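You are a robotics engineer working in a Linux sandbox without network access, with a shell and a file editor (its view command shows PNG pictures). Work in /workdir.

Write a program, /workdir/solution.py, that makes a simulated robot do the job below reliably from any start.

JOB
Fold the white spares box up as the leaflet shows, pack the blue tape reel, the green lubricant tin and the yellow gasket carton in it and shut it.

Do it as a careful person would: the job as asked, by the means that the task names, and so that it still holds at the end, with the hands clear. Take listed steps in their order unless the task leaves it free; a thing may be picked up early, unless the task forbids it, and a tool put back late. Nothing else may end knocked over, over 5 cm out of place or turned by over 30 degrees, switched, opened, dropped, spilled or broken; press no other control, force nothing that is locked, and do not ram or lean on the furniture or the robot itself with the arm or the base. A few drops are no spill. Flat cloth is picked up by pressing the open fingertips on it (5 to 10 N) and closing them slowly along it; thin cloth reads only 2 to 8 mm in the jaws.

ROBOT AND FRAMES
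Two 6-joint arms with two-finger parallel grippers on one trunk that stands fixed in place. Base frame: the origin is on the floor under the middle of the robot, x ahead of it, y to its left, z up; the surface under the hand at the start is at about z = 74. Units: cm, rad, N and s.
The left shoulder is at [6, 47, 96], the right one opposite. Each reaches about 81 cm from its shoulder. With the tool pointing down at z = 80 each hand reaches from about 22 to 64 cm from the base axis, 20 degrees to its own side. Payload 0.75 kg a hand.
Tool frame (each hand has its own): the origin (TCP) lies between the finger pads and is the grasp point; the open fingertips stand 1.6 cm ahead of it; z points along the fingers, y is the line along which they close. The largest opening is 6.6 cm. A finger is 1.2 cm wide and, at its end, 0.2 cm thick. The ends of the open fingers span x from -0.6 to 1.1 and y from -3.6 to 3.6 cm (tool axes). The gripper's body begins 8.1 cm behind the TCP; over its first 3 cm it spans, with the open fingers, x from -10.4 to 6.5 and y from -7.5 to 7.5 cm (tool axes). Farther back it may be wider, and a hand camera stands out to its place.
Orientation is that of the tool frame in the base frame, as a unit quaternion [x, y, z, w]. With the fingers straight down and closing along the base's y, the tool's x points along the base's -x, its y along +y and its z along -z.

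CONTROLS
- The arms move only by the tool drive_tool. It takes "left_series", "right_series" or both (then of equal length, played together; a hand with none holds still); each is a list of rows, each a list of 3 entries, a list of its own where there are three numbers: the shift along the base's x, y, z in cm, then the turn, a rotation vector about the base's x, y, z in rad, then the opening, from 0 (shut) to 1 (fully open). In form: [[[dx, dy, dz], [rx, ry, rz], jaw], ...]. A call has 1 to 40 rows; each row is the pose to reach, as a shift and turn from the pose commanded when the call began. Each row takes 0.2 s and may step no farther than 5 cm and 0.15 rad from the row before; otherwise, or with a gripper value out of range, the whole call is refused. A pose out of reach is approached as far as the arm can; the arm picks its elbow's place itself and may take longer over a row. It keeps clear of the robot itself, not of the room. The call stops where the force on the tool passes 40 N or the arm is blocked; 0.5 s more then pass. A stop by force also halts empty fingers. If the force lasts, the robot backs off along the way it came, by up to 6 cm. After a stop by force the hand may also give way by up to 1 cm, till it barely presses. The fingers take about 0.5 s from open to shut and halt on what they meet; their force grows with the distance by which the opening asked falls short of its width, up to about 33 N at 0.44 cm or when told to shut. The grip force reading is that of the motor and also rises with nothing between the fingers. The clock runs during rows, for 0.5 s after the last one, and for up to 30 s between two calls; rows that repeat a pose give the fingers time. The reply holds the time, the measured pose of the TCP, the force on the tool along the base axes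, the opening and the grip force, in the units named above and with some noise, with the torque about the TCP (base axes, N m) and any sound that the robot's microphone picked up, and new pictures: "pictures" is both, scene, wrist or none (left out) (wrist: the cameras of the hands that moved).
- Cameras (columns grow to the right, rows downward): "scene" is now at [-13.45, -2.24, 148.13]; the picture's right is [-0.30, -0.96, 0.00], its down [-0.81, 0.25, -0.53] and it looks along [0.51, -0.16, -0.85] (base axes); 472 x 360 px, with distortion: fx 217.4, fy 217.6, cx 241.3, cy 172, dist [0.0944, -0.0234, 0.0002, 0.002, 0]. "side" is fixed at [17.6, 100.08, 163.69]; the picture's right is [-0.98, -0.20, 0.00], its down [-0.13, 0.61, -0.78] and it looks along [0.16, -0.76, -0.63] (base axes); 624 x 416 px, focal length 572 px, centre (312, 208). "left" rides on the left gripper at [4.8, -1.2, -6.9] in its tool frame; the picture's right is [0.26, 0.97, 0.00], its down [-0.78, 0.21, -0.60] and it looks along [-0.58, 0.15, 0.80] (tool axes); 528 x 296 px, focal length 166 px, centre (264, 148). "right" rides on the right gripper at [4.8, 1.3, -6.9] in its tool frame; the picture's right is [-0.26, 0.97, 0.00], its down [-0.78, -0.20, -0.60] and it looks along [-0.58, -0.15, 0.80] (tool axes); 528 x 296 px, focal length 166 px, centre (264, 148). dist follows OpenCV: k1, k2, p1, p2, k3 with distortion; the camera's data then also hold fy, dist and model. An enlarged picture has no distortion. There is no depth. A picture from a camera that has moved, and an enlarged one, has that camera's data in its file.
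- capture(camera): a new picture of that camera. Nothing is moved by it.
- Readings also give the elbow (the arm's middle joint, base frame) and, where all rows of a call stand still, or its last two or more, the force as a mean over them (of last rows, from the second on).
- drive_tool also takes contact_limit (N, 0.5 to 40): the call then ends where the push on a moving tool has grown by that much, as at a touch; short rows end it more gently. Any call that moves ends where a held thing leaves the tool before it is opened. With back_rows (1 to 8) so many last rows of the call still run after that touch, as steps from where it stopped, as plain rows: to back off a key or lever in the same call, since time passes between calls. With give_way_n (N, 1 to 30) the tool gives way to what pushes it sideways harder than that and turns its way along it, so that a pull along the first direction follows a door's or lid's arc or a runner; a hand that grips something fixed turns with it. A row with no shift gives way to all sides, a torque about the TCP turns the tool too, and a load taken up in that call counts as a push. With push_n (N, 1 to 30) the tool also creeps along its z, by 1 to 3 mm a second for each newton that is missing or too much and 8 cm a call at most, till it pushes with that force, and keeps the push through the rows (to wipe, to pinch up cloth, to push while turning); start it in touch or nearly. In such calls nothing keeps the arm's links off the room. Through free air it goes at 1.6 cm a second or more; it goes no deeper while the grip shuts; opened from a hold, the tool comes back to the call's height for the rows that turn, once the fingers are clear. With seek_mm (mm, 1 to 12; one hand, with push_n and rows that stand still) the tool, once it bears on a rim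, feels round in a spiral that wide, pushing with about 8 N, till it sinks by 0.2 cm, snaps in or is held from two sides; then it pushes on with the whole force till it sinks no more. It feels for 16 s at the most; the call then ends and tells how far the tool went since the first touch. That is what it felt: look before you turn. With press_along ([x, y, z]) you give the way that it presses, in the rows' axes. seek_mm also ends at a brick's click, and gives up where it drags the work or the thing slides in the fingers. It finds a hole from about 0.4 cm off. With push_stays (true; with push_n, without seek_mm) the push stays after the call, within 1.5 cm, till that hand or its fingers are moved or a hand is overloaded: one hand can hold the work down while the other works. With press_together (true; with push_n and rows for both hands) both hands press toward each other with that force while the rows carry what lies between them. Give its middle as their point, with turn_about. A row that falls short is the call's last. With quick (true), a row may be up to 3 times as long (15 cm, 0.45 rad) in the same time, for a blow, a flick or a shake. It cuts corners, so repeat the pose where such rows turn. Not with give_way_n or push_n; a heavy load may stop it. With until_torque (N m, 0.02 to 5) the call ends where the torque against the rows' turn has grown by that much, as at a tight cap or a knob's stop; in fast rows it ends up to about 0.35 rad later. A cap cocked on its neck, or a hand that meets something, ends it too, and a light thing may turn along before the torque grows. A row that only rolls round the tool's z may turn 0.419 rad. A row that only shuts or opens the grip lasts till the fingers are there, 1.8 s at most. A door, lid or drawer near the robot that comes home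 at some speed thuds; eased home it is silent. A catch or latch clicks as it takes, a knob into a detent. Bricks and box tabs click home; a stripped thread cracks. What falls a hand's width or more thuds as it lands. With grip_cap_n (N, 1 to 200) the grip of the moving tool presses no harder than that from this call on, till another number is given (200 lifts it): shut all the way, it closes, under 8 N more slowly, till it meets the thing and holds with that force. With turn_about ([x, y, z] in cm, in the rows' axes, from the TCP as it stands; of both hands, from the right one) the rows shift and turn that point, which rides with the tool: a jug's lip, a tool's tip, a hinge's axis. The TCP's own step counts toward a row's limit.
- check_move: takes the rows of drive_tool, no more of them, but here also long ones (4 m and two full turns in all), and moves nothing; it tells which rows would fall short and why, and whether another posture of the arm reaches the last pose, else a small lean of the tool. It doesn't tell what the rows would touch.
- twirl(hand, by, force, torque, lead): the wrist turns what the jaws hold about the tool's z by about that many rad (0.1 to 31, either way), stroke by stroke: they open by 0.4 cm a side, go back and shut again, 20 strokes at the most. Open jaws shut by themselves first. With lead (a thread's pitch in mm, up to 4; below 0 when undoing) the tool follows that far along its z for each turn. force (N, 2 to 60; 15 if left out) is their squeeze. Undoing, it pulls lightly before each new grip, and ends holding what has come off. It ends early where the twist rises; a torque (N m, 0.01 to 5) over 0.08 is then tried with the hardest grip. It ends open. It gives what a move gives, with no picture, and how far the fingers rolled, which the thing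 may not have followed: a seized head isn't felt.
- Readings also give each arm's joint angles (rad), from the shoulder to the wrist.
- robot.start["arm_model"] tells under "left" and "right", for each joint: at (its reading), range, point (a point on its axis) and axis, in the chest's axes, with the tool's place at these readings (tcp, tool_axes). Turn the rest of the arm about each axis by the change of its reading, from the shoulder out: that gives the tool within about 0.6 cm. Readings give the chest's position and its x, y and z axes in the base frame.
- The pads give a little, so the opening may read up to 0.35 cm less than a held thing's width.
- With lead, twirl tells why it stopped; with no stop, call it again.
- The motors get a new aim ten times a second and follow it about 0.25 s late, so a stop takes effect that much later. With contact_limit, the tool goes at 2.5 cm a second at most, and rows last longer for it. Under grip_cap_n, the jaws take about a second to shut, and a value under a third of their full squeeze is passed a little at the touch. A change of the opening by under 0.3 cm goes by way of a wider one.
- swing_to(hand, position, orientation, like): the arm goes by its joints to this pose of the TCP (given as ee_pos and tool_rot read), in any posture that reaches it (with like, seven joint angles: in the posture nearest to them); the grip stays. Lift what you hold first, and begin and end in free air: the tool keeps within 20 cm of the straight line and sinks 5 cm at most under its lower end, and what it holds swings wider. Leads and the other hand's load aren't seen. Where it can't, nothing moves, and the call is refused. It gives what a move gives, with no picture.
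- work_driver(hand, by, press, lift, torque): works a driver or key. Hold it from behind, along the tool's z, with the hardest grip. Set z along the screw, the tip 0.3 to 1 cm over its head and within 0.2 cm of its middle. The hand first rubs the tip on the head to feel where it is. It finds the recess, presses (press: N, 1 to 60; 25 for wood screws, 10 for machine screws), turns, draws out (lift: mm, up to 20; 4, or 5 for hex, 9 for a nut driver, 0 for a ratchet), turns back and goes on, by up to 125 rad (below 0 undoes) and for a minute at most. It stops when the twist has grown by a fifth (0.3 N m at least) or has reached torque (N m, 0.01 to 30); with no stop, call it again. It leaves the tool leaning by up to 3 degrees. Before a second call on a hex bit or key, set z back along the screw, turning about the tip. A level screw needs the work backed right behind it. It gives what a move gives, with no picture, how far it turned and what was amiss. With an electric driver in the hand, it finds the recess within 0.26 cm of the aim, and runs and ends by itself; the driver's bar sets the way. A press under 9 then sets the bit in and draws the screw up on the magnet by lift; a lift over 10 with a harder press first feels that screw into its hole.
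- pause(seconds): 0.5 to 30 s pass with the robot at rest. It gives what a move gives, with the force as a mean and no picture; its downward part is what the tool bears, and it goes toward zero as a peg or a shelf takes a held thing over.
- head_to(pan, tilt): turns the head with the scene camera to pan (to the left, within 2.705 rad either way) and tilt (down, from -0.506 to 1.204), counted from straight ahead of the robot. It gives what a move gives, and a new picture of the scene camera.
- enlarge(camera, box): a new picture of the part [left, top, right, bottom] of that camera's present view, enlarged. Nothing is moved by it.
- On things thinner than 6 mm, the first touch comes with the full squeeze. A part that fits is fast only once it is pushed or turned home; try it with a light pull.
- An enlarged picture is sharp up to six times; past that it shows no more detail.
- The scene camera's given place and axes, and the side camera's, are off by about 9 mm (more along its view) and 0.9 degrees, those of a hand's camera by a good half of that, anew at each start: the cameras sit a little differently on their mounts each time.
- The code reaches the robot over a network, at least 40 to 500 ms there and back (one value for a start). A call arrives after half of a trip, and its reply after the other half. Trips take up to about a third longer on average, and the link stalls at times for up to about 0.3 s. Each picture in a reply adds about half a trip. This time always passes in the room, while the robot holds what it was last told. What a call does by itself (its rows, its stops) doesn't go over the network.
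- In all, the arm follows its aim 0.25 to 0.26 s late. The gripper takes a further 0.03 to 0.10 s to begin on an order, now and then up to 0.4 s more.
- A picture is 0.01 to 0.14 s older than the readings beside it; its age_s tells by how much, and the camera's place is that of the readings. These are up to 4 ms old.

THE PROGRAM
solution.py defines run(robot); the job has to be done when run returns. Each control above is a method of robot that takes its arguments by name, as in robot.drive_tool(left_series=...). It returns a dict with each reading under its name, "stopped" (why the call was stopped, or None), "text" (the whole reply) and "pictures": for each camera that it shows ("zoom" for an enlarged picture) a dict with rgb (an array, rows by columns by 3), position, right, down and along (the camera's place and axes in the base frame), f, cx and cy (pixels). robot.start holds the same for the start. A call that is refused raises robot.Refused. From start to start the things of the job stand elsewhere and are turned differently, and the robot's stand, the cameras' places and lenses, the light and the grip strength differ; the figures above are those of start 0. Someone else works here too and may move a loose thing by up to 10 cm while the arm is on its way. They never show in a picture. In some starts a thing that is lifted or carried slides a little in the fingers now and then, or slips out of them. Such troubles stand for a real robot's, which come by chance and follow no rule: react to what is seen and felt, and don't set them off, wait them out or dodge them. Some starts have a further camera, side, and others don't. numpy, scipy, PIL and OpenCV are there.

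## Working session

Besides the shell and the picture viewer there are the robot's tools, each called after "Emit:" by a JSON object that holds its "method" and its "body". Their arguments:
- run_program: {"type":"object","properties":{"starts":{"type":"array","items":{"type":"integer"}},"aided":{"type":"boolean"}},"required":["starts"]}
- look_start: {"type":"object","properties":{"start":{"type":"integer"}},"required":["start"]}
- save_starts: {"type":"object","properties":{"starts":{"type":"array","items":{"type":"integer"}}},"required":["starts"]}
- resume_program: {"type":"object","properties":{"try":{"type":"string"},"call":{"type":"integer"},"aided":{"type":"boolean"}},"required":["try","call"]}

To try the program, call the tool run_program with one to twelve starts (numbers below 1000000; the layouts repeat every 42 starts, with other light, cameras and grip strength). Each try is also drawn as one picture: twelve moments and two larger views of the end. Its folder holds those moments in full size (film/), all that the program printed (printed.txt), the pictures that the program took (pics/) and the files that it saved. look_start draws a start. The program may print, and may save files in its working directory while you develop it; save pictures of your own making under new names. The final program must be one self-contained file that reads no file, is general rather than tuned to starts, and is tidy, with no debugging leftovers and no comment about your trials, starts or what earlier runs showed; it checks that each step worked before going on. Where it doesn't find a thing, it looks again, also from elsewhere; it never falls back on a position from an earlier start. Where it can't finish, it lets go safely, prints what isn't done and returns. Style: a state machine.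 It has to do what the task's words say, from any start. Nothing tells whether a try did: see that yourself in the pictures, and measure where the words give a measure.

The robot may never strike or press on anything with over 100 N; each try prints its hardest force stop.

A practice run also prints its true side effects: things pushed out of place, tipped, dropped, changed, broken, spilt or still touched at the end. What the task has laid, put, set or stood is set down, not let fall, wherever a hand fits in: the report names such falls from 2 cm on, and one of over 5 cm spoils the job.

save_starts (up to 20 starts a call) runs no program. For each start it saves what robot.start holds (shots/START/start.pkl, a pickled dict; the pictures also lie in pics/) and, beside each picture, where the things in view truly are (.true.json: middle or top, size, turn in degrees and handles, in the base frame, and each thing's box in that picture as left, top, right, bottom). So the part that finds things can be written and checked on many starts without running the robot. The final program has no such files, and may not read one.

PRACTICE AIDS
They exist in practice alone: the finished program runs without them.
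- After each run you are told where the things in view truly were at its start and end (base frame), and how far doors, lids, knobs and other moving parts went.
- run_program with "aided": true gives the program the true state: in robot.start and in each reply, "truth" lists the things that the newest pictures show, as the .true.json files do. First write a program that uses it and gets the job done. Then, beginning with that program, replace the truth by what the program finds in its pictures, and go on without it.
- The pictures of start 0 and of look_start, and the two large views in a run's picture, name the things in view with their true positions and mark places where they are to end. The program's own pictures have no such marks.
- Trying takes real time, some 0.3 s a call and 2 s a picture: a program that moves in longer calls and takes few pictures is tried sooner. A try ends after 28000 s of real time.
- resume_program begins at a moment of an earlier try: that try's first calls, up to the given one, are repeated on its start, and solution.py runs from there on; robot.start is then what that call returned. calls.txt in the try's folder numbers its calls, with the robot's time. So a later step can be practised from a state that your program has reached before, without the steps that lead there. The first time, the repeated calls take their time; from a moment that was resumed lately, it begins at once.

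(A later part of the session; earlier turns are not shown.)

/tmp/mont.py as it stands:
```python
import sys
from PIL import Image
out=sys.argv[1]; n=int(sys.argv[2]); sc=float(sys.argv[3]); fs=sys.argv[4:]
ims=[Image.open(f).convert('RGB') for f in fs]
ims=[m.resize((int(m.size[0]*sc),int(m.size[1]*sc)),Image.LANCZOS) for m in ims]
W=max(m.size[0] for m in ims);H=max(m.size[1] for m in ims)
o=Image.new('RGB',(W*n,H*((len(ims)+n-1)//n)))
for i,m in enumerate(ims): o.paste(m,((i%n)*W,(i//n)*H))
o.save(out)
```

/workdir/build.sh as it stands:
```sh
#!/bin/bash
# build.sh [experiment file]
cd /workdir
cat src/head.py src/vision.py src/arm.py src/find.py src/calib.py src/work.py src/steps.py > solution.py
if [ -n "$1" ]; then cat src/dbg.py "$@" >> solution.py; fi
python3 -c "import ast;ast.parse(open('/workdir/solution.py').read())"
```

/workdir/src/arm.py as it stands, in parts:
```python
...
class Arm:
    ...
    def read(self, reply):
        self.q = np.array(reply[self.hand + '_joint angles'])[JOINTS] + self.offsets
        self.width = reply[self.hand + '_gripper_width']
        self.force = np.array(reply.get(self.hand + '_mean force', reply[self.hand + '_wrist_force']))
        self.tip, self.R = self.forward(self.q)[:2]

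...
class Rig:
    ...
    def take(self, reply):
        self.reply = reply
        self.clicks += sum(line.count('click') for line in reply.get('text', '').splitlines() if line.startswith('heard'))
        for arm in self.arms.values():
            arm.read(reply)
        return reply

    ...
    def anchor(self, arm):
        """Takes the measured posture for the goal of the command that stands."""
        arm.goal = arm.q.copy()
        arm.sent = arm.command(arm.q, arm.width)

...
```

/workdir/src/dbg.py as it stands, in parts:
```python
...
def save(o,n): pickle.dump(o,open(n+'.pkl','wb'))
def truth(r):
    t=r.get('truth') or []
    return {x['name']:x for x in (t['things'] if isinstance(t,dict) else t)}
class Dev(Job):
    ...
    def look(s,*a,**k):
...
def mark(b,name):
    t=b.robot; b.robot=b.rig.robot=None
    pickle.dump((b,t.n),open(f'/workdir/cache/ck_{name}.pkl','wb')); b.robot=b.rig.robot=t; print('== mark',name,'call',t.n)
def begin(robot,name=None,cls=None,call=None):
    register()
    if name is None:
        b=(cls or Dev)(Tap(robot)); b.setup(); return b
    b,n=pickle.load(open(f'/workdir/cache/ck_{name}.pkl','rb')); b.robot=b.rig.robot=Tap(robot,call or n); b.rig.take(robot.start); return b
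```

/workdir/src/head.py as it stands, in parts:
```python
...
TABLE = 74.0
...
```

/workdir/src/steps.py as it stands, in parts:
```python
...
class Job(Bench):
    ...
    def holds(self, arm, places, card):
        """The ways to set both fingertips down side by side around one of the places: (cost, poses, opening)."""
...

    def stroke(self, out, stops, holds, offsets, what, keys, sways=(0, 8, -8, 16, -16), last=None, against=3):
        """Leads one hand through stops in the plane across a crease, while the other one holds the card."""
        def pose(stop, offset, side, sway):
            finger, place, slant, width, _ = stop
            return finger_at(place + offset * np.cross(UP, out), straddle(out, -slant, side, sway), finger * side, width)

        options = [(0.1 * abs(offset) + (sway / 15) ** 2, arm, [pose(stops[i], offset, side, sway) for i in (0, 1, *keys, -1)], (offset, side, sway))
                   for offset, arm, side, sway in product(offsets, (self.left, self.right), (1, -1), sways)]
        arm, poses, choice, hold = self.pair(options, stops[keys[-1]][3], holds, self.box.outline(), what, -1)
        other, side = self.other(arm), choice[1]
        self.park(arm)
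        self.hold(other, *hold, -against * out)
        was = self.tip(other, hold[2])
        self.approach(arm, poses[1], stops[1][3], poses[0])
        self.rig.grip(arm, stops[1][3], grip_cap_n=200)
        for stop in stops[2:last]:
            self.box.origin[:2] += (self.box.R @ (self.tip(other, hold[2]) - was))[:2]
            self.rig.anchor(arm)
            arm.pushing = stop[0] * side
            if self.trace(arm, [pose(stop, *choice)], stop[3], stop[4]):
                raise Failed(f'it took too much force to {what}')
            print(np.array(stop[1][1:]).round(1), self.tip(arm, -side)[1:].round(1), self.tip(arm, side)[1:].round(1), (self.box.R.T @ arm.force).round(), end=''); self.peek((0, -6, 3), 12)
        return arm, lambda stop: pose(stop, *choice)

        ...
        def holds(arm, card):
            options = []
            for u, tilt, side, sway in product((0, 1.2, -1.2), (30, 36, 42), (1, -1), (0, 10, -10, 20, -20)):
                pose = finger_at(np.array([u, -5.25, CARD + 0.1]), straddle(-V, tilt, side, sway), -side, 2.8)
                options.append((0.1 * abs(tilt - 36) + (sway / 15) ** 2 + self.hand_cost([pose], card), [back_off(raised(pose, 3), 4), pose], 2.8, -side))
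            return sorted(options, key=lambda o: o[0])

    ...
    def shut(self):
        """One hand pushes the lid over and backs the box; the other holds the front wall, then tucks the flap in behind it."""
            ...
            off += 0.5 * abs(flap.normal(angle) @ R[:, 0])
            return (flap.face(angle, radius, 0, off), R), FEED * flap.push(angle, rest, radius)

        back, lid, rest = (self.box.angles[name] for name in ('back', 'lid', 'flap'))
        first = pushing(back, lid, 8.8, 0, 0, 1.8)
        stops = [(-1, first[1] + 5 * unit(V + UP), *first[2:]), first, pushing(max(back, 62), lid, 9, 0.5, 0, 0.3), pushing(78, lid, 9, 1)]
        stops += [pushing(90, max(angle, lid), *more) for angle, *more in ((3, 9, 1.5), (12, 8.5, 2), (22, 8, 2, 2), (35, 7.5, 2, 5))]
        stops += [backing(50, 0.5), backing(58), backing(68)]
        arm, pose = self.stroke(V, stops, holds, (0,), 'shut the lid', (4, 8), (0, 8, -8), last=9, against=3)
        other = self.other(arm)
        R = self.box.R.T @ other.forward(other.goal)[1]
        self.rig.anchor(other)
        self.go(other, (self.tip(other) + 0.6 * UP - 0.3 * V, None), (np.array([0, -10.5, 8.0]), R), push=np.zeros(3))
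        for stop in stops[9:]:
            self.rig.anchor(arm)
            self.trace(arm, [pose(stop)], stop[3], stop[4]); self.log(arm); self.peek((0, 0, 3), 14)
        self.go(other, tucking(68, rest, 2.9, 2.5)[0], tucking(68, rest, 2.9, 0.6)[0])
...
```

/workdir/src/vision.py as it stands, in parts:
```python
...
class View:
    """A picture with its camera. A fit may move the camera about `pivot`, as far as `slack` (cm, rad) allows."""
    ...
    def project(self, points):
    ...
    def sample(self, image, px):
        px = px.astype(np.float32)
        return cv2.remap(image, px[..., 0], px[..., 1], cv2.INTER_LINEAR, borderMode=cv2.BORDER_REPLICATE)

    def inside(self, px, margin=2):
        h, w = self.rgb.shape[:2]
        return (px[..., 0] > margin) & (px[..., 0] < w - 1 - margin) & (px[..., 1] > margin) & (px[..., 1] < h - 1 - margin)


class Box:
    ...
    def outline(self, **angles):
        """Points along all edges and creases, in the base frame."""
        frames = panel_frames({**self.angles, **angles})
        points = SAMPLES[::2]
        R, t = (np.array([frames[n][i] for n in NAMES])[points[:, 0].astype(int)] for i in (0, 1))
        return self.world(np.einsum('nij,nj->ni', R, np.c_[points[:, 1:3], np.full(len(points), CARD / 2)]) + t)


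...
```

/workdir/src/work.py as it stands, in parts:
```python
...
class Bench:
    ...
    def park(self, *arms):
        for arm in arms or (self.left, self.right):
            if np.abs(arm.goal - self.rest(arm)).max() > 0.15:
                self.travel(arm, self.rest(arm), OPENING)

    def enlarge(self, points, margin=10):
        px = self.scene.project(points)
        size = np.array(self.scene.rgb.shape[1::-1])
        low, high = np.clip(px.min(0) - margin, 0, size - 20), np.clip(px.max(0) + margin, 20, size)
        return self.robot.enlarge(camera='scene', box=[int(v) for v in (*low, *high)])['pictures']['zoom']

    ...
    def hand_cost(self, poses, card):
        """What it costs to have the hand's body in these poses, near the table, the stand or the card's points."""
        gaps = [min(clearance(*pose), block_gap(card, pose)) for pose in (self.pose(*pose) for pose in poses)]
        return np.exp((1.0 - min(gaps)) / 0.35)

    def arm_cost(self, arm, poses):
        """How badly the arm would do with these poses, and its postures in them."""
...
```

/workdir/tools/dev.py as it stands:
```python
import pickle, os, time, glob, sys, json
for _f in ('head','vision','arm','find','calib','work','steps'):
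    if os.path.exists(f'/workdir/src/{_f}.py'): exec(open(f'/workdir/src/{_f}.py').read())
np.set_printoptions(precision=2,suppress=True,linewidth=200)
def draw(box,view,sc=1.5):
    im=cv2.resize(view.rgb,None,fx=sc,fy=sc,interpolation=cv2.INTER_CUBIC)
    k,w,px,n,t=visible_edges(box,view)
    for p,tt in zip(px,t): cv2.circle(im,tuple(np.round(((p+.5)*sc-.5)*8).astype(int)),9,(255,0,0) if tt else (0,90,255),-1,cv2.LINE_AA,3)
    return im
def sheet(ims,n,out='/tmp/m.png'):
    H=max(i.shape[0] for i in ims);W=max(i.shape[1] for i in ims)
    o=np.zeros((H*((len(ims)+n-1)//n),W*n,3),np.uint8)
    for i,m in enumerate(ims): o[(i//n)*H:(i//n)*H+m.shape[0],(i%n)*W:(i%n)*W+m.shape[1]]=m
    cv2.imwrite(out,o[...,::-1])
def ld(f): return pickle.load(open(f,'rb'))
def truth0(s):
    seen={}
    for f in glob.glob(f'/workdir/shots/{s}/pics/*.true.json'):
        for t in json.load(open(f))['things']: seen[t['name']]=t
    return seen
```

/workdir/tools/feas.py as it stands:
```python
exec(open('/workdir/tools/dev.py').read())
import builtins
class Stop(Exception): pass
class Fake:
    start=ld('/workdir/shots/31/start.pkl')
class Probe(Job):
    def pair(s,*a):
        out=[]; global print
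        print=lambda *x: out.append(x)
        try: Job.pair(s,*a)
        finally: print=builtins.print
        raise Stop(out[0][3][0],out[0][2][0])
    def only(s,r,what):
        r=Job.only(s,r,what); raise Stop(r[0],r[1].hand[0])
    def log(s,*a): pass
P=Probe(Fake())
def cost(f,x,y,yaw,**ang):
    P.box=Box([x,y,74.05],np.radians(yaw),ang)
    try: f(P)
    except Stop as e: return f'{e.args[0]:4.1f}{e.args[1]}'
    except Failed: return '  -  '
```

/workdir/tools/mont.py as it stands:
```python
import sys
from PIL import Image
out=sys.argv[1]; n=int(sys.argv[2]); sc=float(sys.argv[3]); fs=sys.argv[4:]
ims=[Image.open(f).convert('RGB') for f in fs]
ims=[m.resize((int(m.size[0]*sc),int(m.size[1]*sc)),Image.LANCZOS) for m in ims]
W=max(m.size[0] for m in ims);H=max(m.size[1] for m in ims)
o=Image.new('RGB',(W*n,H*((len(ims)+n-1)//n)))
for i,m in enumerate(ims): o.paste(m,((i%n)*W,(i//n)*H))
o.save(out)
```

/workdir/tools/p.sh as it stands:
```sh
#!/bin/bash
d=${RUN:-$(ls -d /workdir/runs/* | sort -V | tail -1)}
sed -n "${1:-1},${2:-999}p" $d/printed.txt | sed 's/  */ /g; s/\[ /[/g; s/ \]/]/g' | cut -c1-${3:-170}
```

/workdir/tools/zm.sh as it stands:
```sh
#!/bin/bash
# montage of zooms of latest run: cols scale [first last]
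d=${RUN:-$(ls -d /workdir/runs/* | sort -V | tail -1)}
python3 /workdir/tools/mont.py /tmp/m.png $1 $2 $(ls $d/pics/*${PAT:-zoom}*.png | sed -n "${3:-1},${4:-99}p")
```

```bash
cd /workdir; sed -n 252,260p src/steps.py | cut -c1-200; cat > /tmp/t.py <<'E'
exec(open('/workdir/tools/feas.py').read())
A=dict(sideL=90,sideR=90,earBL=88,earBR=88,earFL=90,earFR=90,front=89.5,top=81,inner=98,back=42,flap=55,wingL=100,wingR=100)
class Pr(Probe):
    def pair(s,options,width,holds,card,what,tog):
        for c,arm,poses,ch in options:
            print(arm.hand,ch,[round(s.hand_cost([p],card),1) for p in poses],round(s.arm_cost(arm,poses)[0],1))
        for arm in (s.left,s.right):
            print([(round(h[0],1),round(s.arm_cost(arm,h[1])[0],1)) for h in holds(arm,card)])
        raise Stop(0,'x')
P=Pr(Fake())
cost(lambda p:p.shut(),35,2,-5,**A)
E
./build.sh; python3 /tmp/t.py
```

```text
            return finger_at(place + offset * np.cross(UP, out), straddle(out, -slant, side, sway), finger * side, width)

        options = [(0.1 * abs(offset) + (sway / 15) ** 2, arm, [pose(stops[i], offset, side, sway) for i in (0, 1, *keys, -1)], (offset, side, sway))
                   for offset, arm, side, sway in product(offsets, (self.left, self.right), (1, -1), sways)]
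        arm, poses, choice, hold = self.pair(options, stops[keys[-1]][3], holds, self.box.outline(), what, -1)
        other, side = self.other(arm), choice[1]
        self.park(arm)
        self.hold(other, *hold, -against * out)
        was = self.tip(other, hold[2])
left (0, 1, 0) [np.float64(0.0), np.float64(0.0), np.float64(0.1), np.float64(109.0), np.float64(38.5)] 0.7
left (0, 1, 8) [np.float64(0.0), np.float64(0.0), np.float64(0.3), np.float64(124.1), np.float64(63.1)] 0.5
left (0, 1, -8) [np.float64(0.0), np.float64(0.0), np.float64(0.3), np.float64(124.1), np.float64(197.6)] 1.3
left (0, -1, 0) [np.float64(0.0), np.float64(0.0), np.float64(0.1), np.float64(109.0), np.float64(24.4)] inf
left (0, -1, 8) [np.float64(0.0), np.float64(0.0), np.float64(0.3), np.float64(124.1), np.float64(201.9)] inf
left (0, -1, -8) [np.float64(0.0), np.float64(0.0), np.float64(0.3), np.float64(124.1), np.float64(143.2)] inf
right (0, 1, 0) [np.float64(0.0), np.float64(0.0), np.float64(0.1), np.float64(109.0), np.float64(38.5)] inf
right (0, 1, 8) [np.float64(0.0), np.float64(0.0), np.float64(0.3), np.float64(124.1), np.float64(63.1)] inf
right (0, 1, -8) [np.float64(0.0), np.float64(0.0), np.float64(0.3), np.float64(124.1), np.float64(197.6)] inf
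right (0, -1, 0) [np.float64(0.0), np.float64(0.0), np.float64(0.1), np.float64(109.0), np.float64(24.4)] inf
right (0, -1, 8) [np.float64(0.0), np.float64(0.0), np.float64(0.3), np.float64(124.1), np.float64(201.9)] inf
right (0, -1, -8) [np.float64(0.0), np.float64(0.0), np.float64(0.3), np.float64(124.1), np.float64(143.2)] inf
[(np.float64(0.0), inf), (np.float64(0.0), inf), (np.float64(0.0), inf), (np.float64(0.0), inf), (np.float64(0.6), inf), (np.float64(0.6), inf), (np.float64(0.6), inf), (np.float64(0.6), inf), (np.float64(0.6), inf), (np.float64(0.6), inf), (np.float64(0.6), inf), (np.float64(0.6), inf)]
[(np.float64(0.0), np.float64(0.7)), (np.float64(0.0), np.float64(0.7)), (np.float64(0.0), np.float64(1.0)), (np.float64(0.0), np.float64(1.0)), (np.float64(0.6), np.float64(0.3)), (np.float64(0.6), np.float64(0.3)), (np.float64(0.6), np.float64(0.6)), (np.float64(0.6), np.float64(2.9)), (np.float64(0.6), np.float64(2.6)), (np.float64(0.6), np.float64(3.1)), (np.float64(0.6), np.float64(0.5)), (np.float64(0.6), np.float64(2.8))]
```

```bash
cd /workdir; python3 - <<'E'
s=open('src/steps.py').read()
s=s.replace("last=None, against=3):","last=None, against=3, **angles):")
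s=s.replace("holds, self.box.outline(), what, -1)","holds, self.box.outline(**angles), what, -1)")
s=s.replace("(0, 8, -8), last=9, against=3)","(0, 8, -8), last=9, back=90, lid=80)")
open('src/steps.py','w').write(s)
E
cat > /tmp/t.py <<'E'
exec(open('/workdir/tools/feas.py').read())
A=dict(sideL=90,sideR=90,earBL=88,earBR=88,earFL=90,earFR=90,front=89.5,top=81,inner=98,back=42,flap=55,wingL=100,wingR=100)
for yaw in (-20,-5,10):
    print(yaw,[[cost(lambda p:p.shut(),x,y,yaw,**A) for y in (2,)] for x in (31,35,39)])
E
cat > /tmp/e.py <<'E'
def run(robot):
    b=begin(robot,'down'); rig=b.rig; L,Rr=b.left,b.right; robot=b.robot
    for a in (L,Rr): rig.anchor(a)
    b.quiet=False; b.watch=('back','lid','flap'); b.look()
    b.shut(); b.look(); mark(b,'shut')
    rig.take(robot.pause(seconds=20)); b.look()
E
./build.sh /tmp/e.py; python3 /tmp/t.py
```

```text
-20 [[' 2.8l'], [' 1.8l'], [' 1.5l']]
-5 [[' 2.0l'], [' 1.4l'], [' 1.0l']]
10 [[' 1.9l'], [' 1.5l'], [' 1.3l']]
```

Emit:
{"method": "resume_program", "body": {"try": "076", "call": 595, "aided": true}}

```text
refused: try: one of 065_start31, 066_start31, 067_start31, 068_start31, 069_start31, 070_start31, 071_start31, 072_start31, 073_start31, 074_start31, 075_start31, 076_start31
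```

Emit:
{"method": "resume_program", "body": {"try": "076_start31", "call": 595, "aided": true}}

```text
start 31: the program ran to its end; ended at 1283 s after 64 calls; force stops 0; side effects: none; picture: runs/077_start31/film.png
truly, at the start (base frame, cm): white spares box middle [33.6, -0.5, 74.1], turned -74.0 degrees; blue tape reel middle [49.9, -18.2, 74.8], turned -95.0 degrees; white spares box inside top [33.7, -0.5, 74.3], turned -74.0 degrees; green lubricant tin middle [34.8, -20.5, 74.9], turned -124.0 degrees; yellow gasket carton middle [58.3, -18.8, 74.9], turned 120.0 degrees; black diffuser middle [36.1, -34.2, 75.2], turned -90.0 degrees; black diffuser middle [27.3, -34.2, 75.2], turned -90.0 degrees; black diffuser middle [44.9, -34.2, 75.2], turned -90.0 degrees; white spares box back wall middle [41.3, 1.8, 74.1], turned to -0.0 degrees (shut 90.0, open 0.0); white spares box left side middle [30.4, 10.3, 74.1], turned to 0.0 degrees (shut 90.0, open 0.0); white spares box left back ear middle [38.1, 12.6, 74.1], turned to 0.0 degrees (shut 90.0, open 0.0); cream impeller middle [36.1, -43.0, 75.0], turned -73.0 degrees; white spares box front wall middle [25.8, -2.8, 74.1], turned to -0.0 degrees (shut 90.0, open 0.0); white spares box left front ear middle [22.4, 8.0, 74.1], turned to -0.0 degrees (shut 90.0, open 0.0); white spares box wall top middle [23.4, -3.5, 74.1], turned to -0.0 degrees (shut 90.0, open 0.0); cream impeller middle [27.3, -43.0, 75.0], turned -90.0 degrees
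truly, at the end (base frame, cm): white spares box middle [34.5, 4.8, 74.1], turned -5.0 degrees; blue tape reel middle [49.9, -18.2, 74.8], turned -95.0 degrees; white spares box inside top [34.5, 4.9, 74.3], turned -5.0 degrees; green lubricant tin middle [34.8, -20.5, 74.9], turned -124.0 degrees; yellow gasket carton middle [58.3, -18.8, 74.9], turned 120.0 degrees; white spares box back wall middle [35.0, 10.8, 76.3], turned to 87.1 degrees (shut 90.0, open 0.0); white spares box lid middle [34.6, 5.5, 78.4], turned to 93.3 degrees (shut 90.0, open 0.0); white spares box wall top middle [34.1, -0.8, 78.5], turned to 86.4 degrees (shut 90.0, open 0.0); white spares box right back ear middle [41.6, 9.8, 76.3], turned to 89.4 degrees (shut 90.0, open 0.0); white spares box left back ear middle [28.2, 10.9, 76.3], turned to 89.3 degrees (shut 90.0, open 0.0); white spares box front wall middle [34.0, -1.2, 76.3], turned to 89.3 degrees (shut 90.0, open 0.0); white spares box lid flap middle [34.1, 0.0, 76.6], turned to 86.1 degrees (shut 90.0, open 0.0); white spares box inner wall middle [34.1, -0.4, 76.4], turned to 92.7 degrees (shut 90.0, open 0.0); white spares box right lid wing middle [43.1, 4.6, 76.8], turned to 94.2 degrees (shut 90.0, open 0.0); white spares box left lid wing middle [25.9, 5.9, 76.8], turned to 90.5 degrees (shut 90.0, open 0.0); white spares box right side middle [43.6, 4.0, 76.3], turned to 90.2 degrees (shut 90.0, open 0.0)
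truly, parts that move: white spares box back wall turns from 90 (shut) to 0 (open) degrees: -0 at the start, -0 to 90.6 on the way, 87.1 at the end; white spares box left side turns from 90 (shut) to 0 (open) degrees: 0 at the start, 0 to 89.2 on the way, 89.2 at the end; white spares box left back ear turns from 90 (shut) to 0 (open) degrees: 0 at the start, 0 to 90.1 on the way, 89.3 at the end; white spares box front wall turns from 90 (shut) to 0 (open) degrees: -0 at the start, -0 to 90.4 on the way, 89.3 at the end; white spares box left front ear turns from 90 (shut) to 0 (open) degrees: -0 at the start, -0 to 90 on the way, 89.5 at the end; white spares box wall top turns from 90 (shut) to 0 (open) degrees: -0 at the start, -0 to 86.4 on the way, 86.4 at the end; white spares box lid flap turns from 90 (shut) to 0 (open) degrees: 9.3 at the start, 9.3 to 101.6 on the way, 86.1 at the end; white spares box lid turns from 90 (shut) to 0 (open) degrees: -1.4 at the start, -1.4 to 93.3 on the way, 93.3 at the end
[-0.13  1.41  6.18] [-0.14  6.31  1.77] goal [-0.    3.7   4.28] F [ 3. -2. -1.] w 6.6 ff 0.0
 r [-0.18 -6.45  6.53] goal [-0.   -6.2   6.64] F [-2. -5.  3.] w 0.03 ff 17.6
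   see ([34.2, 1.9, 74.1], -4.0, 0) back 88.3 lid 71.4 flap 61.6
 l [-0.08  1.51  6.28] [-0.09  6.43  1.9 ] goal [-0.    3.7   4.27] F [ 4. -2. -2.] w 6.59 ff 0.1
 r [-0.02 -5.85  6.35] goal [-0.02 -5.83  6.4 ] F [-3. -8.  1.] w 0.03 ff 18.0
   see ([34.3, 2.5, 74.1], -4.0, 0) back 86.8 lid 72.4 flap 73.1
 l [0.15 1.32 6.54] [0.1  6.2  2.11] goal [-0.    3.7   4.28] F [ 2. -1. -2.] w 6.59 ff 0.1
 r [-0.06 -5.36  6.21] goal [-0.02 -5.37  6.19] F [-3. -7.  2.] w 0.03 ff 18.1
   see ([34.4, 3.3, 74.1], -5.0, 0) back 85.4 lid 73.5 flap 80.1
 l [0.09 1.28 6.58] [0.11 6.18 2.18] goal [-0.    3.7   4.28] F [ 3.  0. -2.] w 6.59 ff 0.1
 r [-0.08 -4.98  6.11] goal [-0.   -5.    6.11] F [-2. -8.  1.] w 0.03 ff 17.8
   see ([34.4, 3.6, 74.1], -5.0, 0) back 84.4 lid 73.9 flap 91.1
 l [0.08 1.28 6.57] [0.09 6.18 2.15] goal [-0.    3.7   4.28] F [ 4. -1. -1.] w 6.6 ff 0.1
 r [-0.05 -4.96  6.11] goal [ 0.   -5.    6.11] F [-4. -9.  2.] w 0.03 ff 17.8
   see ([34.4, 3.9, 74.1], -4.0, 0) back 84.4 lid 73.8 flap 92.2
 l [0.06 1.07 6.38] [0.07 5.95 1.94] goal [-0.    3.7   3.91] F [1. 0. 6.] w 6.6 ff 0.8
 r [ 0.01 -4.98  5.69] goal [-0.   -5.11  5.44] F [-2. -7.  3.] w 0.03 ff 17.6
   see ([34.4, 4.1, 74.1], -4.0, 0) back 84.7 lid 75.7 flap 98.5
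 l [-0.06  1.15  5.99] [-0.03  6.03  1.55] goal [-0.    3.7   3.55] F [0. 1. 8.] w 6.6 ff 0.3
 r [-0.11 -5.    4.98] goal [ 0.   -5.23  5.  ] F [ 1. -4.  3.] w 0.03 ff 17.6
   see ([34.3, 4.3, 74.1], -4.0, 0) back 85.2 lid 78.8 flap 97.5
   see ([34.3, 4.3, 74.1], -4.0, 0) back 85.3 lid 79.2 flap 91.6
 l [-0.28  1.69  4.62] [-0.19  6.68  0.3 ] goal [-0.01  3.91  3.01] F [ 1. -1.  5.] w 6.6 ff 0.6
   see ([34.1, 5.1, 74.1], -5.0, 0) back 87.0 lid 92.6 flap 86.8
 l [-0.18  1.63  4.56] [-0.16  6.58  0.19] goal [0.01 3.9  2.62] F [-5.  4.  6.] w 6.6 ff 0.0
   see ([34.3, 5.0, 74.1], -5.0, 0) back 87.1 lid 93.0 flap 86.4
 l [0.14 1.48 4.49] [0.13 6.34 0.08] goal [0.   3.91 2.3 ] F [-2.  2.  5.] w 6.56 ff 0.0
   see ([34.5, 4.8, 74.1], -5.0, 0) back 87.1 lid 93.3 flap 86.1
 l [0.19 1.45 4.52] [0.18 6.3  0.12] goal [0.  3.9 2.3] F [ 0. -1.  2.] w 6.55 ff 0.0
   see ([34.5, 4.8, 74.1], -5.0, 0) back 87.1 lid 93.3 flap 86.1
   see ([34.5, 4.8, 74.1], -5.0, 0) back 87.1 lid 93.3 flap 86.1
== mark shut call 657
   see ([34.5, 4.8, 74.1], -5.0, 0) back 87.1 lid 93.3 flap 86.1
```

```bash
cd /workdir; tools/p.sh 1 30; tools/zm.sh 5 0.5 | tail -1; ls runs/077_start31/film | tail -3
```

```text
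 see ([34.4, 2.1, 74.1], -4.0, 0) sideR 90 sideL 89 earBR 88 earBL 89 front 89 top 82 inner 97 back 41.1 wingR 96 wingL 92
 pair shut the lid left [1.4 0.8 0.6 6.2] [0 1 0] hold [0. -5.2 4.9] [0. 0.59 -0.81] 0
[12.6 11.7] [12.4 11.7] [12.4 11.7] [0. 1. -4.] see ([34.3, 2.0, 74.3], -4.0, 2) earFL 90 back 58.9 lid 1.8 flap 56.5
[8.8 13.1] [8.6 13.2] [8.7 13.2] [-3. 4. 0.] see ([34.3, 2.0, 74.3], -4.0, 2) back 74.0 lid 3.4 flap 56.5
[5.6 13.4] [5.6 13.5] [5.6 13.4] [-4. 3. 0.] see ([34.3, 2.0, 74.3], -4.0, 2) top 83 inner 96 back 86.3 lid 5.1 flap 56.5
[4.3 12.8] [4.1 12.8] [4.1 12.8] [-4. 4. 2.] see ([34.3, 2.0, 74.3], -4.0, 2) back 90.6 lid 9.5 flap 56.5
[3. 11.9] [3.1 11.9] [4.6 10.6] [-4. 3. 4.] see ([34.3, 2.0, 74.3], -4.0, 2) back 90.6 lid 18.1 flap 56.5
[1.7 10.7] [1.8 10.7] [5.6 7.3] [1. -0. 5.] see ([34.3, 2.0, 74.3], -4.0, 2) earBR 90 top 86 inner 93 back 90.6 lid 31.4 flap 56.4
[1.8 8.1] [1.6 8.2] [6.6 3.8] [0. -0. 6.] see ([34.3, 2.0, 74.2], -4.0, 0) back 90.6 lid 47.2 flap 56.4
 l [0.12 1.35 7.46] [0.12 6.28 3.07] goal [-0.01 3.71 5.31] F [-3. 4. 4.] w 6.6 ff 0.1
 see ([34.3, 1.6, 74.1], -5.0, 0) back 90.6 lid 54.2 flap 56.4
 l [0.11 1.04 6.66] [0.1 5.94 2.24] goal [0. 3.7 4.28] F [-2. 2. 6.] w 6.6 ff 0.7
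 see ([34.3, 1.7, 74.1], -5.0, 0) back 90.6 lid 64.6 flap 56.4
 l [-0.13 1.41 6.18] [-0.14 6.31 1.77] goal [-0. 3.7 4.28] F [3. -2. -1.] w 6.6 ff 0.0
 r [-0.18 -6.45 6.53] goal [-0. -6.2 6.64] F [-2. -5. 3.] w 0.03 ff 17.6
 see ([34.2, 1.9, 74.1], -4.0, 0) back 88.3 lid 71.4 flap 61.6
 l [-0.08 1.51 6.28] [-0.09 6.43 1.9] goal [-0. 3.7 4.27] F [4. -2. -2.] w 6.59 ff 0.1
 r [-0.02 -5.85 6.35] goal [-0.02 -5.83 6.4] F [-3. -8. 1.] w 0.03 ff 18.0
 see ([34.3, 2.5, 74.1], -4.0, 0) back 86.8 lid 72.4 flap 73.1
 l [0.15 1.32 6.54] [0.1 6.2 2.11] goal [-0. 3.7 4.28] F [2. -1. -2.] w 6.59 ff 0.1
 r [-0.06 -5.36 6.21] goal [-0.02 -5.37 6.19] F [-3. -7. 2.] w 0.03 ff 18.1
 see ([34.4, 3.3, 74.1], -5.0, 0) back 85.4 lid 73.5 flap 80.1
 l [0.09 1.28 6.58] [0.11 6.18 2.18] goal [-0. 3.7 4.28] F [3. 0. -2.] w 6.59 ff 0.1
 r [-0.08 -4.98 6.11] goal [-0. -5. 6.11] F [-2. -8. 1.] w 0.03 ff 17.8
 see ([34.4, 3.6, 74.1], -5.0, 0) back 84.4 lid 73.9 flap 91.1
 l [0.08 1.28 6.57] [0.09 6.18 2.15] goal [-0. 3.7 4.28] F [4. -1. -1.] w 6.6 ff 0.1
 r [-0.05 -4.96 6.11] goal [0. -5. 6.11] F [-4. -9. 2.] w 0.03 ff 17.8
 see ([34.4, 3.9, 74.1], -4.0, 0) back 84.4 lid 73.8 flap 92.2
 l [0.06 1.07 6.38] [0.07 5.95 1.94] goal [-0. 3.7 3.91] F [1. 0. 6.] w 6.6 ff 0.8
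 r [0.01 -4.98 5.69] goal [-0. -5.11 5.44] F [-2. -7. 3.] w 0.03 ff 17.6
09_1251s.png
10_1251s.png
11_1283s.png
```

View /tmp/m.png

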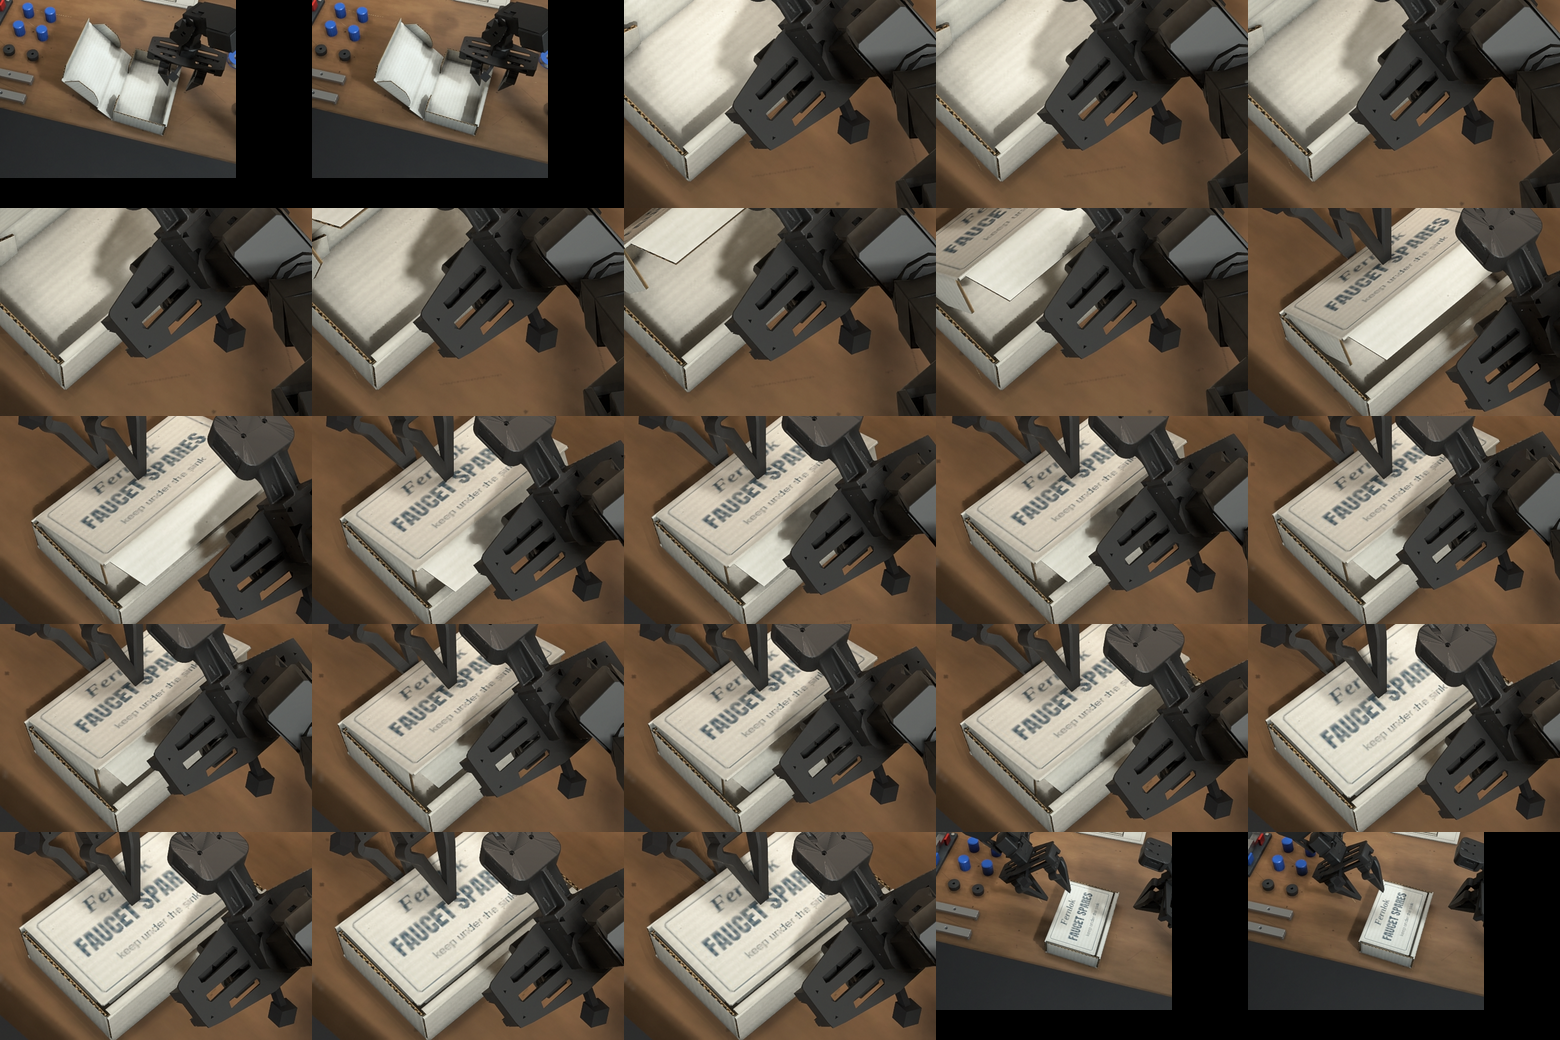

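```bash
cd /workdir; cat tools/dev.py; ls shots/0 shots/0/pics; python3 - <<'E'
import json,glob,numpy as np
for n in range(42):
    T={}
    L=[]
    for f in glob.glob(f'shots/{n}/pics/*.true.json'):
        d=json.load(open(f)); d=d['things'] if isinstance(d,dict) else d
        for t in d:
            if 'spares box ' in t['name']: continue
            c=t.get('centre') or t.get('top')
            T[(t['name'],round(c[0]),round(c[1]))]=t
    g=lambda k:[(x,y,t.get('yaw')) for (nm,x,y),t in T.items() if nm==k]
    oth=[(nm,x,y) for (nm,x,y),t in T.items() if nm not in('white spares box','blue tape reel','green lubricant tin','yellow gasket carton')]
    r=[o for o in oth if o[2]<5]; l=[o for o in oth if o[2]>=5]
    f=lambda a:'%d,%d'%a[0][:2] if a else '?'
    print(n,'box',f(g('white spares box')),int(g('white spares box')[0][2]),'| R',f(g('blue tape reel')),'T',f(g('green lubricant tin')),'C',f(g('yellow gasket carton')),int(g('yellow gasket carton')[0][2]),'| rmax',max([o[2] for o in r],default=None),'lmin',min([o[2] for o in l],default=None))
E
```

```text
import pickle, os, time, glob, sys, json
for _f in ('head','vision','arm','find','calib','work','steps'):
    if os.path.exists(f'/workdir/src/{_f}.py'): exec(open(f'/workdir/src/{_f}.py').read())
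np.set_printoptions(precision=2,suppress=True,linewidth=200)
def draw(box,view,sc=1.5):
    im=cv2.resize(view.rgb,None,fx=sc,fy=sc,interpolation=cv2.INTER_CUBIC)
    k,w,px,n,t=visible_edges(box,view)
    for p,tt in zip(px,t): cv2.circle(im,tuple(np.round(((p+.5)*sc-.5)*8).astype(int)),9,(255,0,0) if tt else (0,90,255),-1,cv2.LINE_AA,3)
    return im
def sheet(ims,n,out='/tmp/m.png'):
    H=max(i.shape[0] for i in ims);W=max(i.shape[1] for i in ims)
    o=np.zeros((H*((len(ims)+n-1)//n),W*n,3),np.uint8)
    for i,m in enumerate(ims): o[(i//n)*H:(i//n)*H+m.shape[0],(i%n)*W:(i%n)*W+m.shape[1]]=m
    cv2.imwrite(out,o[...,::-1])
def ld(f): return pickle.load(open(f,'rb'))
def truth0(s):
    seen={}
    for f in glob.glob(f'/workdir/shots/{s}/pics/*.true.json'):
        for t in json.load(open(f))['things']: seen[t['name']]=t
    return seen
shots/0:
pics
start.pkl

shots/0/pics:
000_left.json
000_left.png
000_left.true.json
000_right.json
000_right.png
000_right.true.json
000_scene.json
000_scene.png
000_scene.true.json
000_side.json
000_side.png
000_side.true.json
0 box 34,11 -81 | R 42,-11 T 51,-7 C 26,-14 143 | rmax -29 lmin None
1 box 37,11 -86 | R 36,-11 T 50,-6 C 58,-14 104 | rmax -29 lmin 37
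2 box 28,19 -116 | R 26,0 T 54,-3 C 38,-4 -177 | rmax -19 lmin 47
3 box 33,18 -125 | R 57,-3 T 48,-12 C 31,-4 -154 | rmax -24 lmin None
4 box 30,12 -97 | R 32,-9 T 58,-9 C 42,-13 103 | rmax None lmin 37
5 box 34,28 -73 | R 50,9 T 39,7 C 33,-1 -38 | rmax -14 lmin 52
6 box 35,12 -88 | R 34,-9 T 57,-10 C 48,-4 52 | rmax None lmin None
7 box 30,14 -122 | R 42,-12 T 25,-6 C 51,-8 -125 | rmax None lmin None
8 box 36,15 -66 | R 23,0 T 37,-2 C 46,-9 132 | rmax -24 lmin None
9 box 27,20 -79 | R 31,0 T 50,8 C 42,0 90 | rmax -19 lmin 47
10 box 45,10 3 | R 32,-7 T 45,-12 C 62,-13 -23 | rmax -29 lmin None
11 box 32,15 -51 | R 37,-7 T 55,5 C 50,-4 -81 | rmax None lmin 42
12 box 27,4 -87 | R 57,-17 T 55,-8 C 36,-13 -71 | rmax -29 lmin None
13 box 32,17 -111 | R 24,-3 T 42,-6 C 52,-3 -156 | rmax -24 lmin None
14 box 37,14 -86 | R 28,-6 T 47,-12 C 36,-16 -101 | rmax -29 lmin None
15 box 37,13 -72 | R 35,-10 T 54,-11 C 26,-7 110 | rmax -29 lmin None
16 box 30,28 -81 | R 28,5 T 56,5 C 39,8 -109 | rmax -14 lmin None
17 box 35,29 -71 | R 37,5 T 47,11 C 58,9 -164 | rmax -14 lmin 52
18 box 24,16 -76 | R 36,0 T 51,5 C 45,-2 170 | rmax -19 lmin 47
19 box 38,15 -96 | R 34,-9 T 56,-4 C 45,-10 121 | rmax None lmin None
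20 box 30,8 -86 | R 33,-12 T 47,-18 C 56,-17 -35 | rmax None lmin None
21 box 32,14 -94 | R 25,-6 T 55,-3 C 42,-11 110 | rmax -29 lmin None
22 box 32,12 -97 | R 25,-14 T 36,-9 C 57,-9 -163 | rmax -29 lmin None
23 box 45,30 -61 | R 48,10 T 43,-3 C 59,13 0 | rmax -14 lmin 52
24 box 36,18 -67 | R 29,-9 T 45,-1 C 55,7 -69 | rmax None lmin 42
25 box 36,18 -112 | R 44,-9 T 33,-4 C 55,-3 163 | rmax None lmin 42
26 box 36,22 -90 | R 28,3 T 55,5 C 40,0 -15 | rmax -14 lmin None
27 box 41,15 -26 | R 31,-3 T 54,-10 C 45,-10 -156 | rmax -24 lmin None
28 box 37,15 -94 | R 30,-6 T 54,-10 C 39,-5 96 | rmax -29 lmin 37
29 box 32,20 -87 | R 41,-1 T 51,-4 C 60,5 -22 | rmax -19 lmin None
30 box 30,22 -96 | R 36,-3 T 55,7 C 53,-3 -22 | rmax -19 lmin None
31 box 34,0 -74 | R 50,-18 T 35,-20 C 58,-19 120 | rmax -34 lmin None
32 box 43,23 -71 | R 50,1 T 38,-5 C 38,3 163 | rmax -19 lmin None
33 box 40,14 -61 | R 35,-14 T 56,1 C 44,-8 113 | rmax -29 lmin None
34 box 38,9 -92 | R 37,-9 T 58,-14 C 50,-12 121 | rmax -29 lmin None
35 box 32,11 -97 | R 48,-9 T 58,-5 C 36,-12 128 | rmax -29 lmin None
36 box 38,13 -98 | R 27,-6 T 50,-8 C 38,-9 105 | rmax -24 lmin 42
37 box 38,15 -103 | R 43,-6 T 54,-6 C 35,-5 -55 | rmax None lmin 37
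38 box 33,21 -60 | R 24,2 T 46,-2 C 35,-4 -103 | rmax -19 lmin 47
39 box 37,13 -89 | R 47,-5 T 36,-11 C 46,-14 -88 | rmax None lmin 37
40 box 36,9 -93 | R 63,-10 T 55,-13 C 34,-13 -153 | rmax -29 lmin None
41 box 32,8 -52 | R 38,-10 T 54,2 C 47,-13 149 | rmax None lmin None
```

```bash
cd /workdir; cat > /tmp/t.py <<'E'
exec(open('/workdir/tools/dev.py').read())
ims=[]
x,y=np.meshgrid(np.arange(85,5,-0.25),np.arange(62,-52,-0.25),indexing='ij')
P=np.dstack([x,y,np.full_like(x,TABLE)])
for n in (0,1,2,5,9,10,12,17,23,24,27,31):
    s=ld(f'shots/{n}/start.pkl'); pics=s['pictures']
    v=View(pics['side' if 'side' in pics else 'scene']); px=v.project(P)
    im=v.sample(v.rgb,px)*v.inside(px)[...,None].astype(np.uint8)
    im=np.ascontiguousarray(im)
    for yy in range(-40,61,20): cv2.putText(im,str(yy),(int((62-yy)*4)-6,315),0,0.35,(255,255,0))
    for xx in range(20,81,20): cv2.putText(im,str(xx),(2,int((85-xx)*4)+3),0,0.35,(255,255,0))
    cv2.putText(im,f"{n} {'side' if 'side' in pics else 'scene'}",(30,14),0,0.5,(255,0,0),2)
    ims.append(im)
sheet(ims,3)
E
python3 /tmp/t.py
```

```text
(no output)
```

View /tmp/m.png

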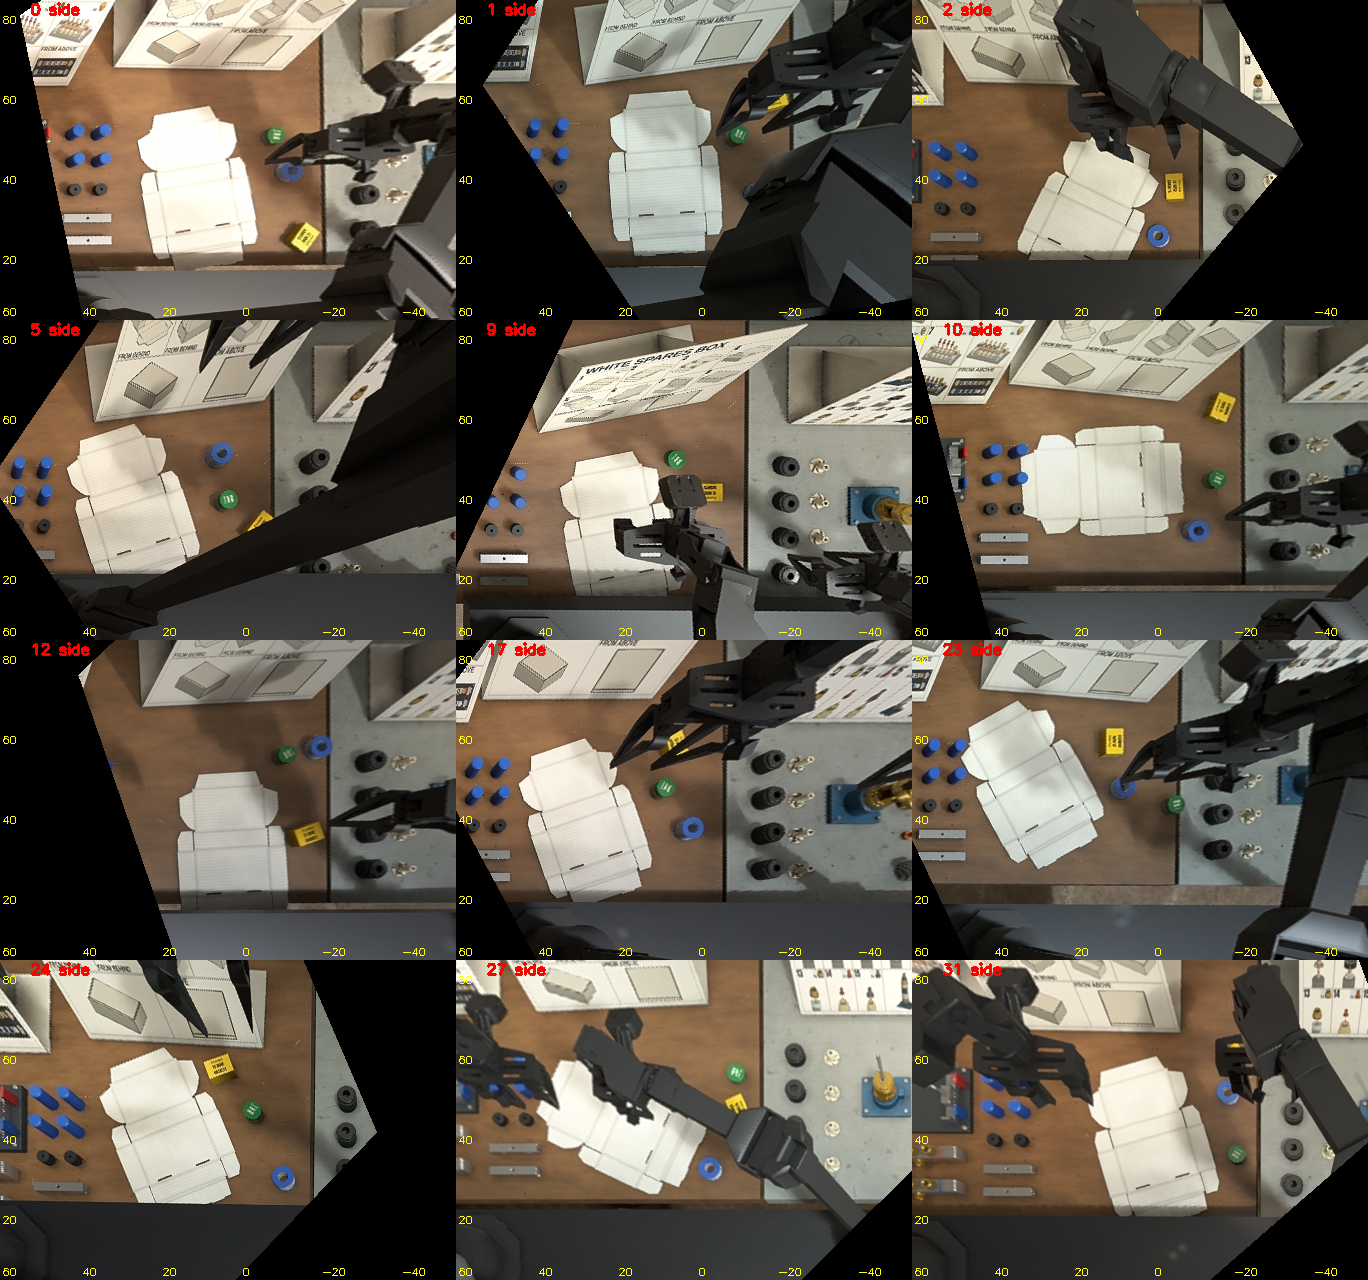

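```bash
cd /workdir; cat > /tmp/e.py <<'E'
import time
def run(robot):
    t0=time.time()
    b=Job(robot); b.park()
    r=b.rig.take(robot.head_to(pan=0.25,tilt=0.95))
    z=robot.enlarge(camera='scene',box=[130,60,472,290])
    save((r['pictures']['scene'],z['pictures']['zoom'],truth(z),truth(r),[(a.q,a.width) for a in (b.left,b.right)]),'survey')
    print(round(t0%10000,1),round(time.time()%10000,1),r['time'])
E
./build.sh /tmp/e.py; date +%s | awk '{print $1%10000}'
```

```text
440
```

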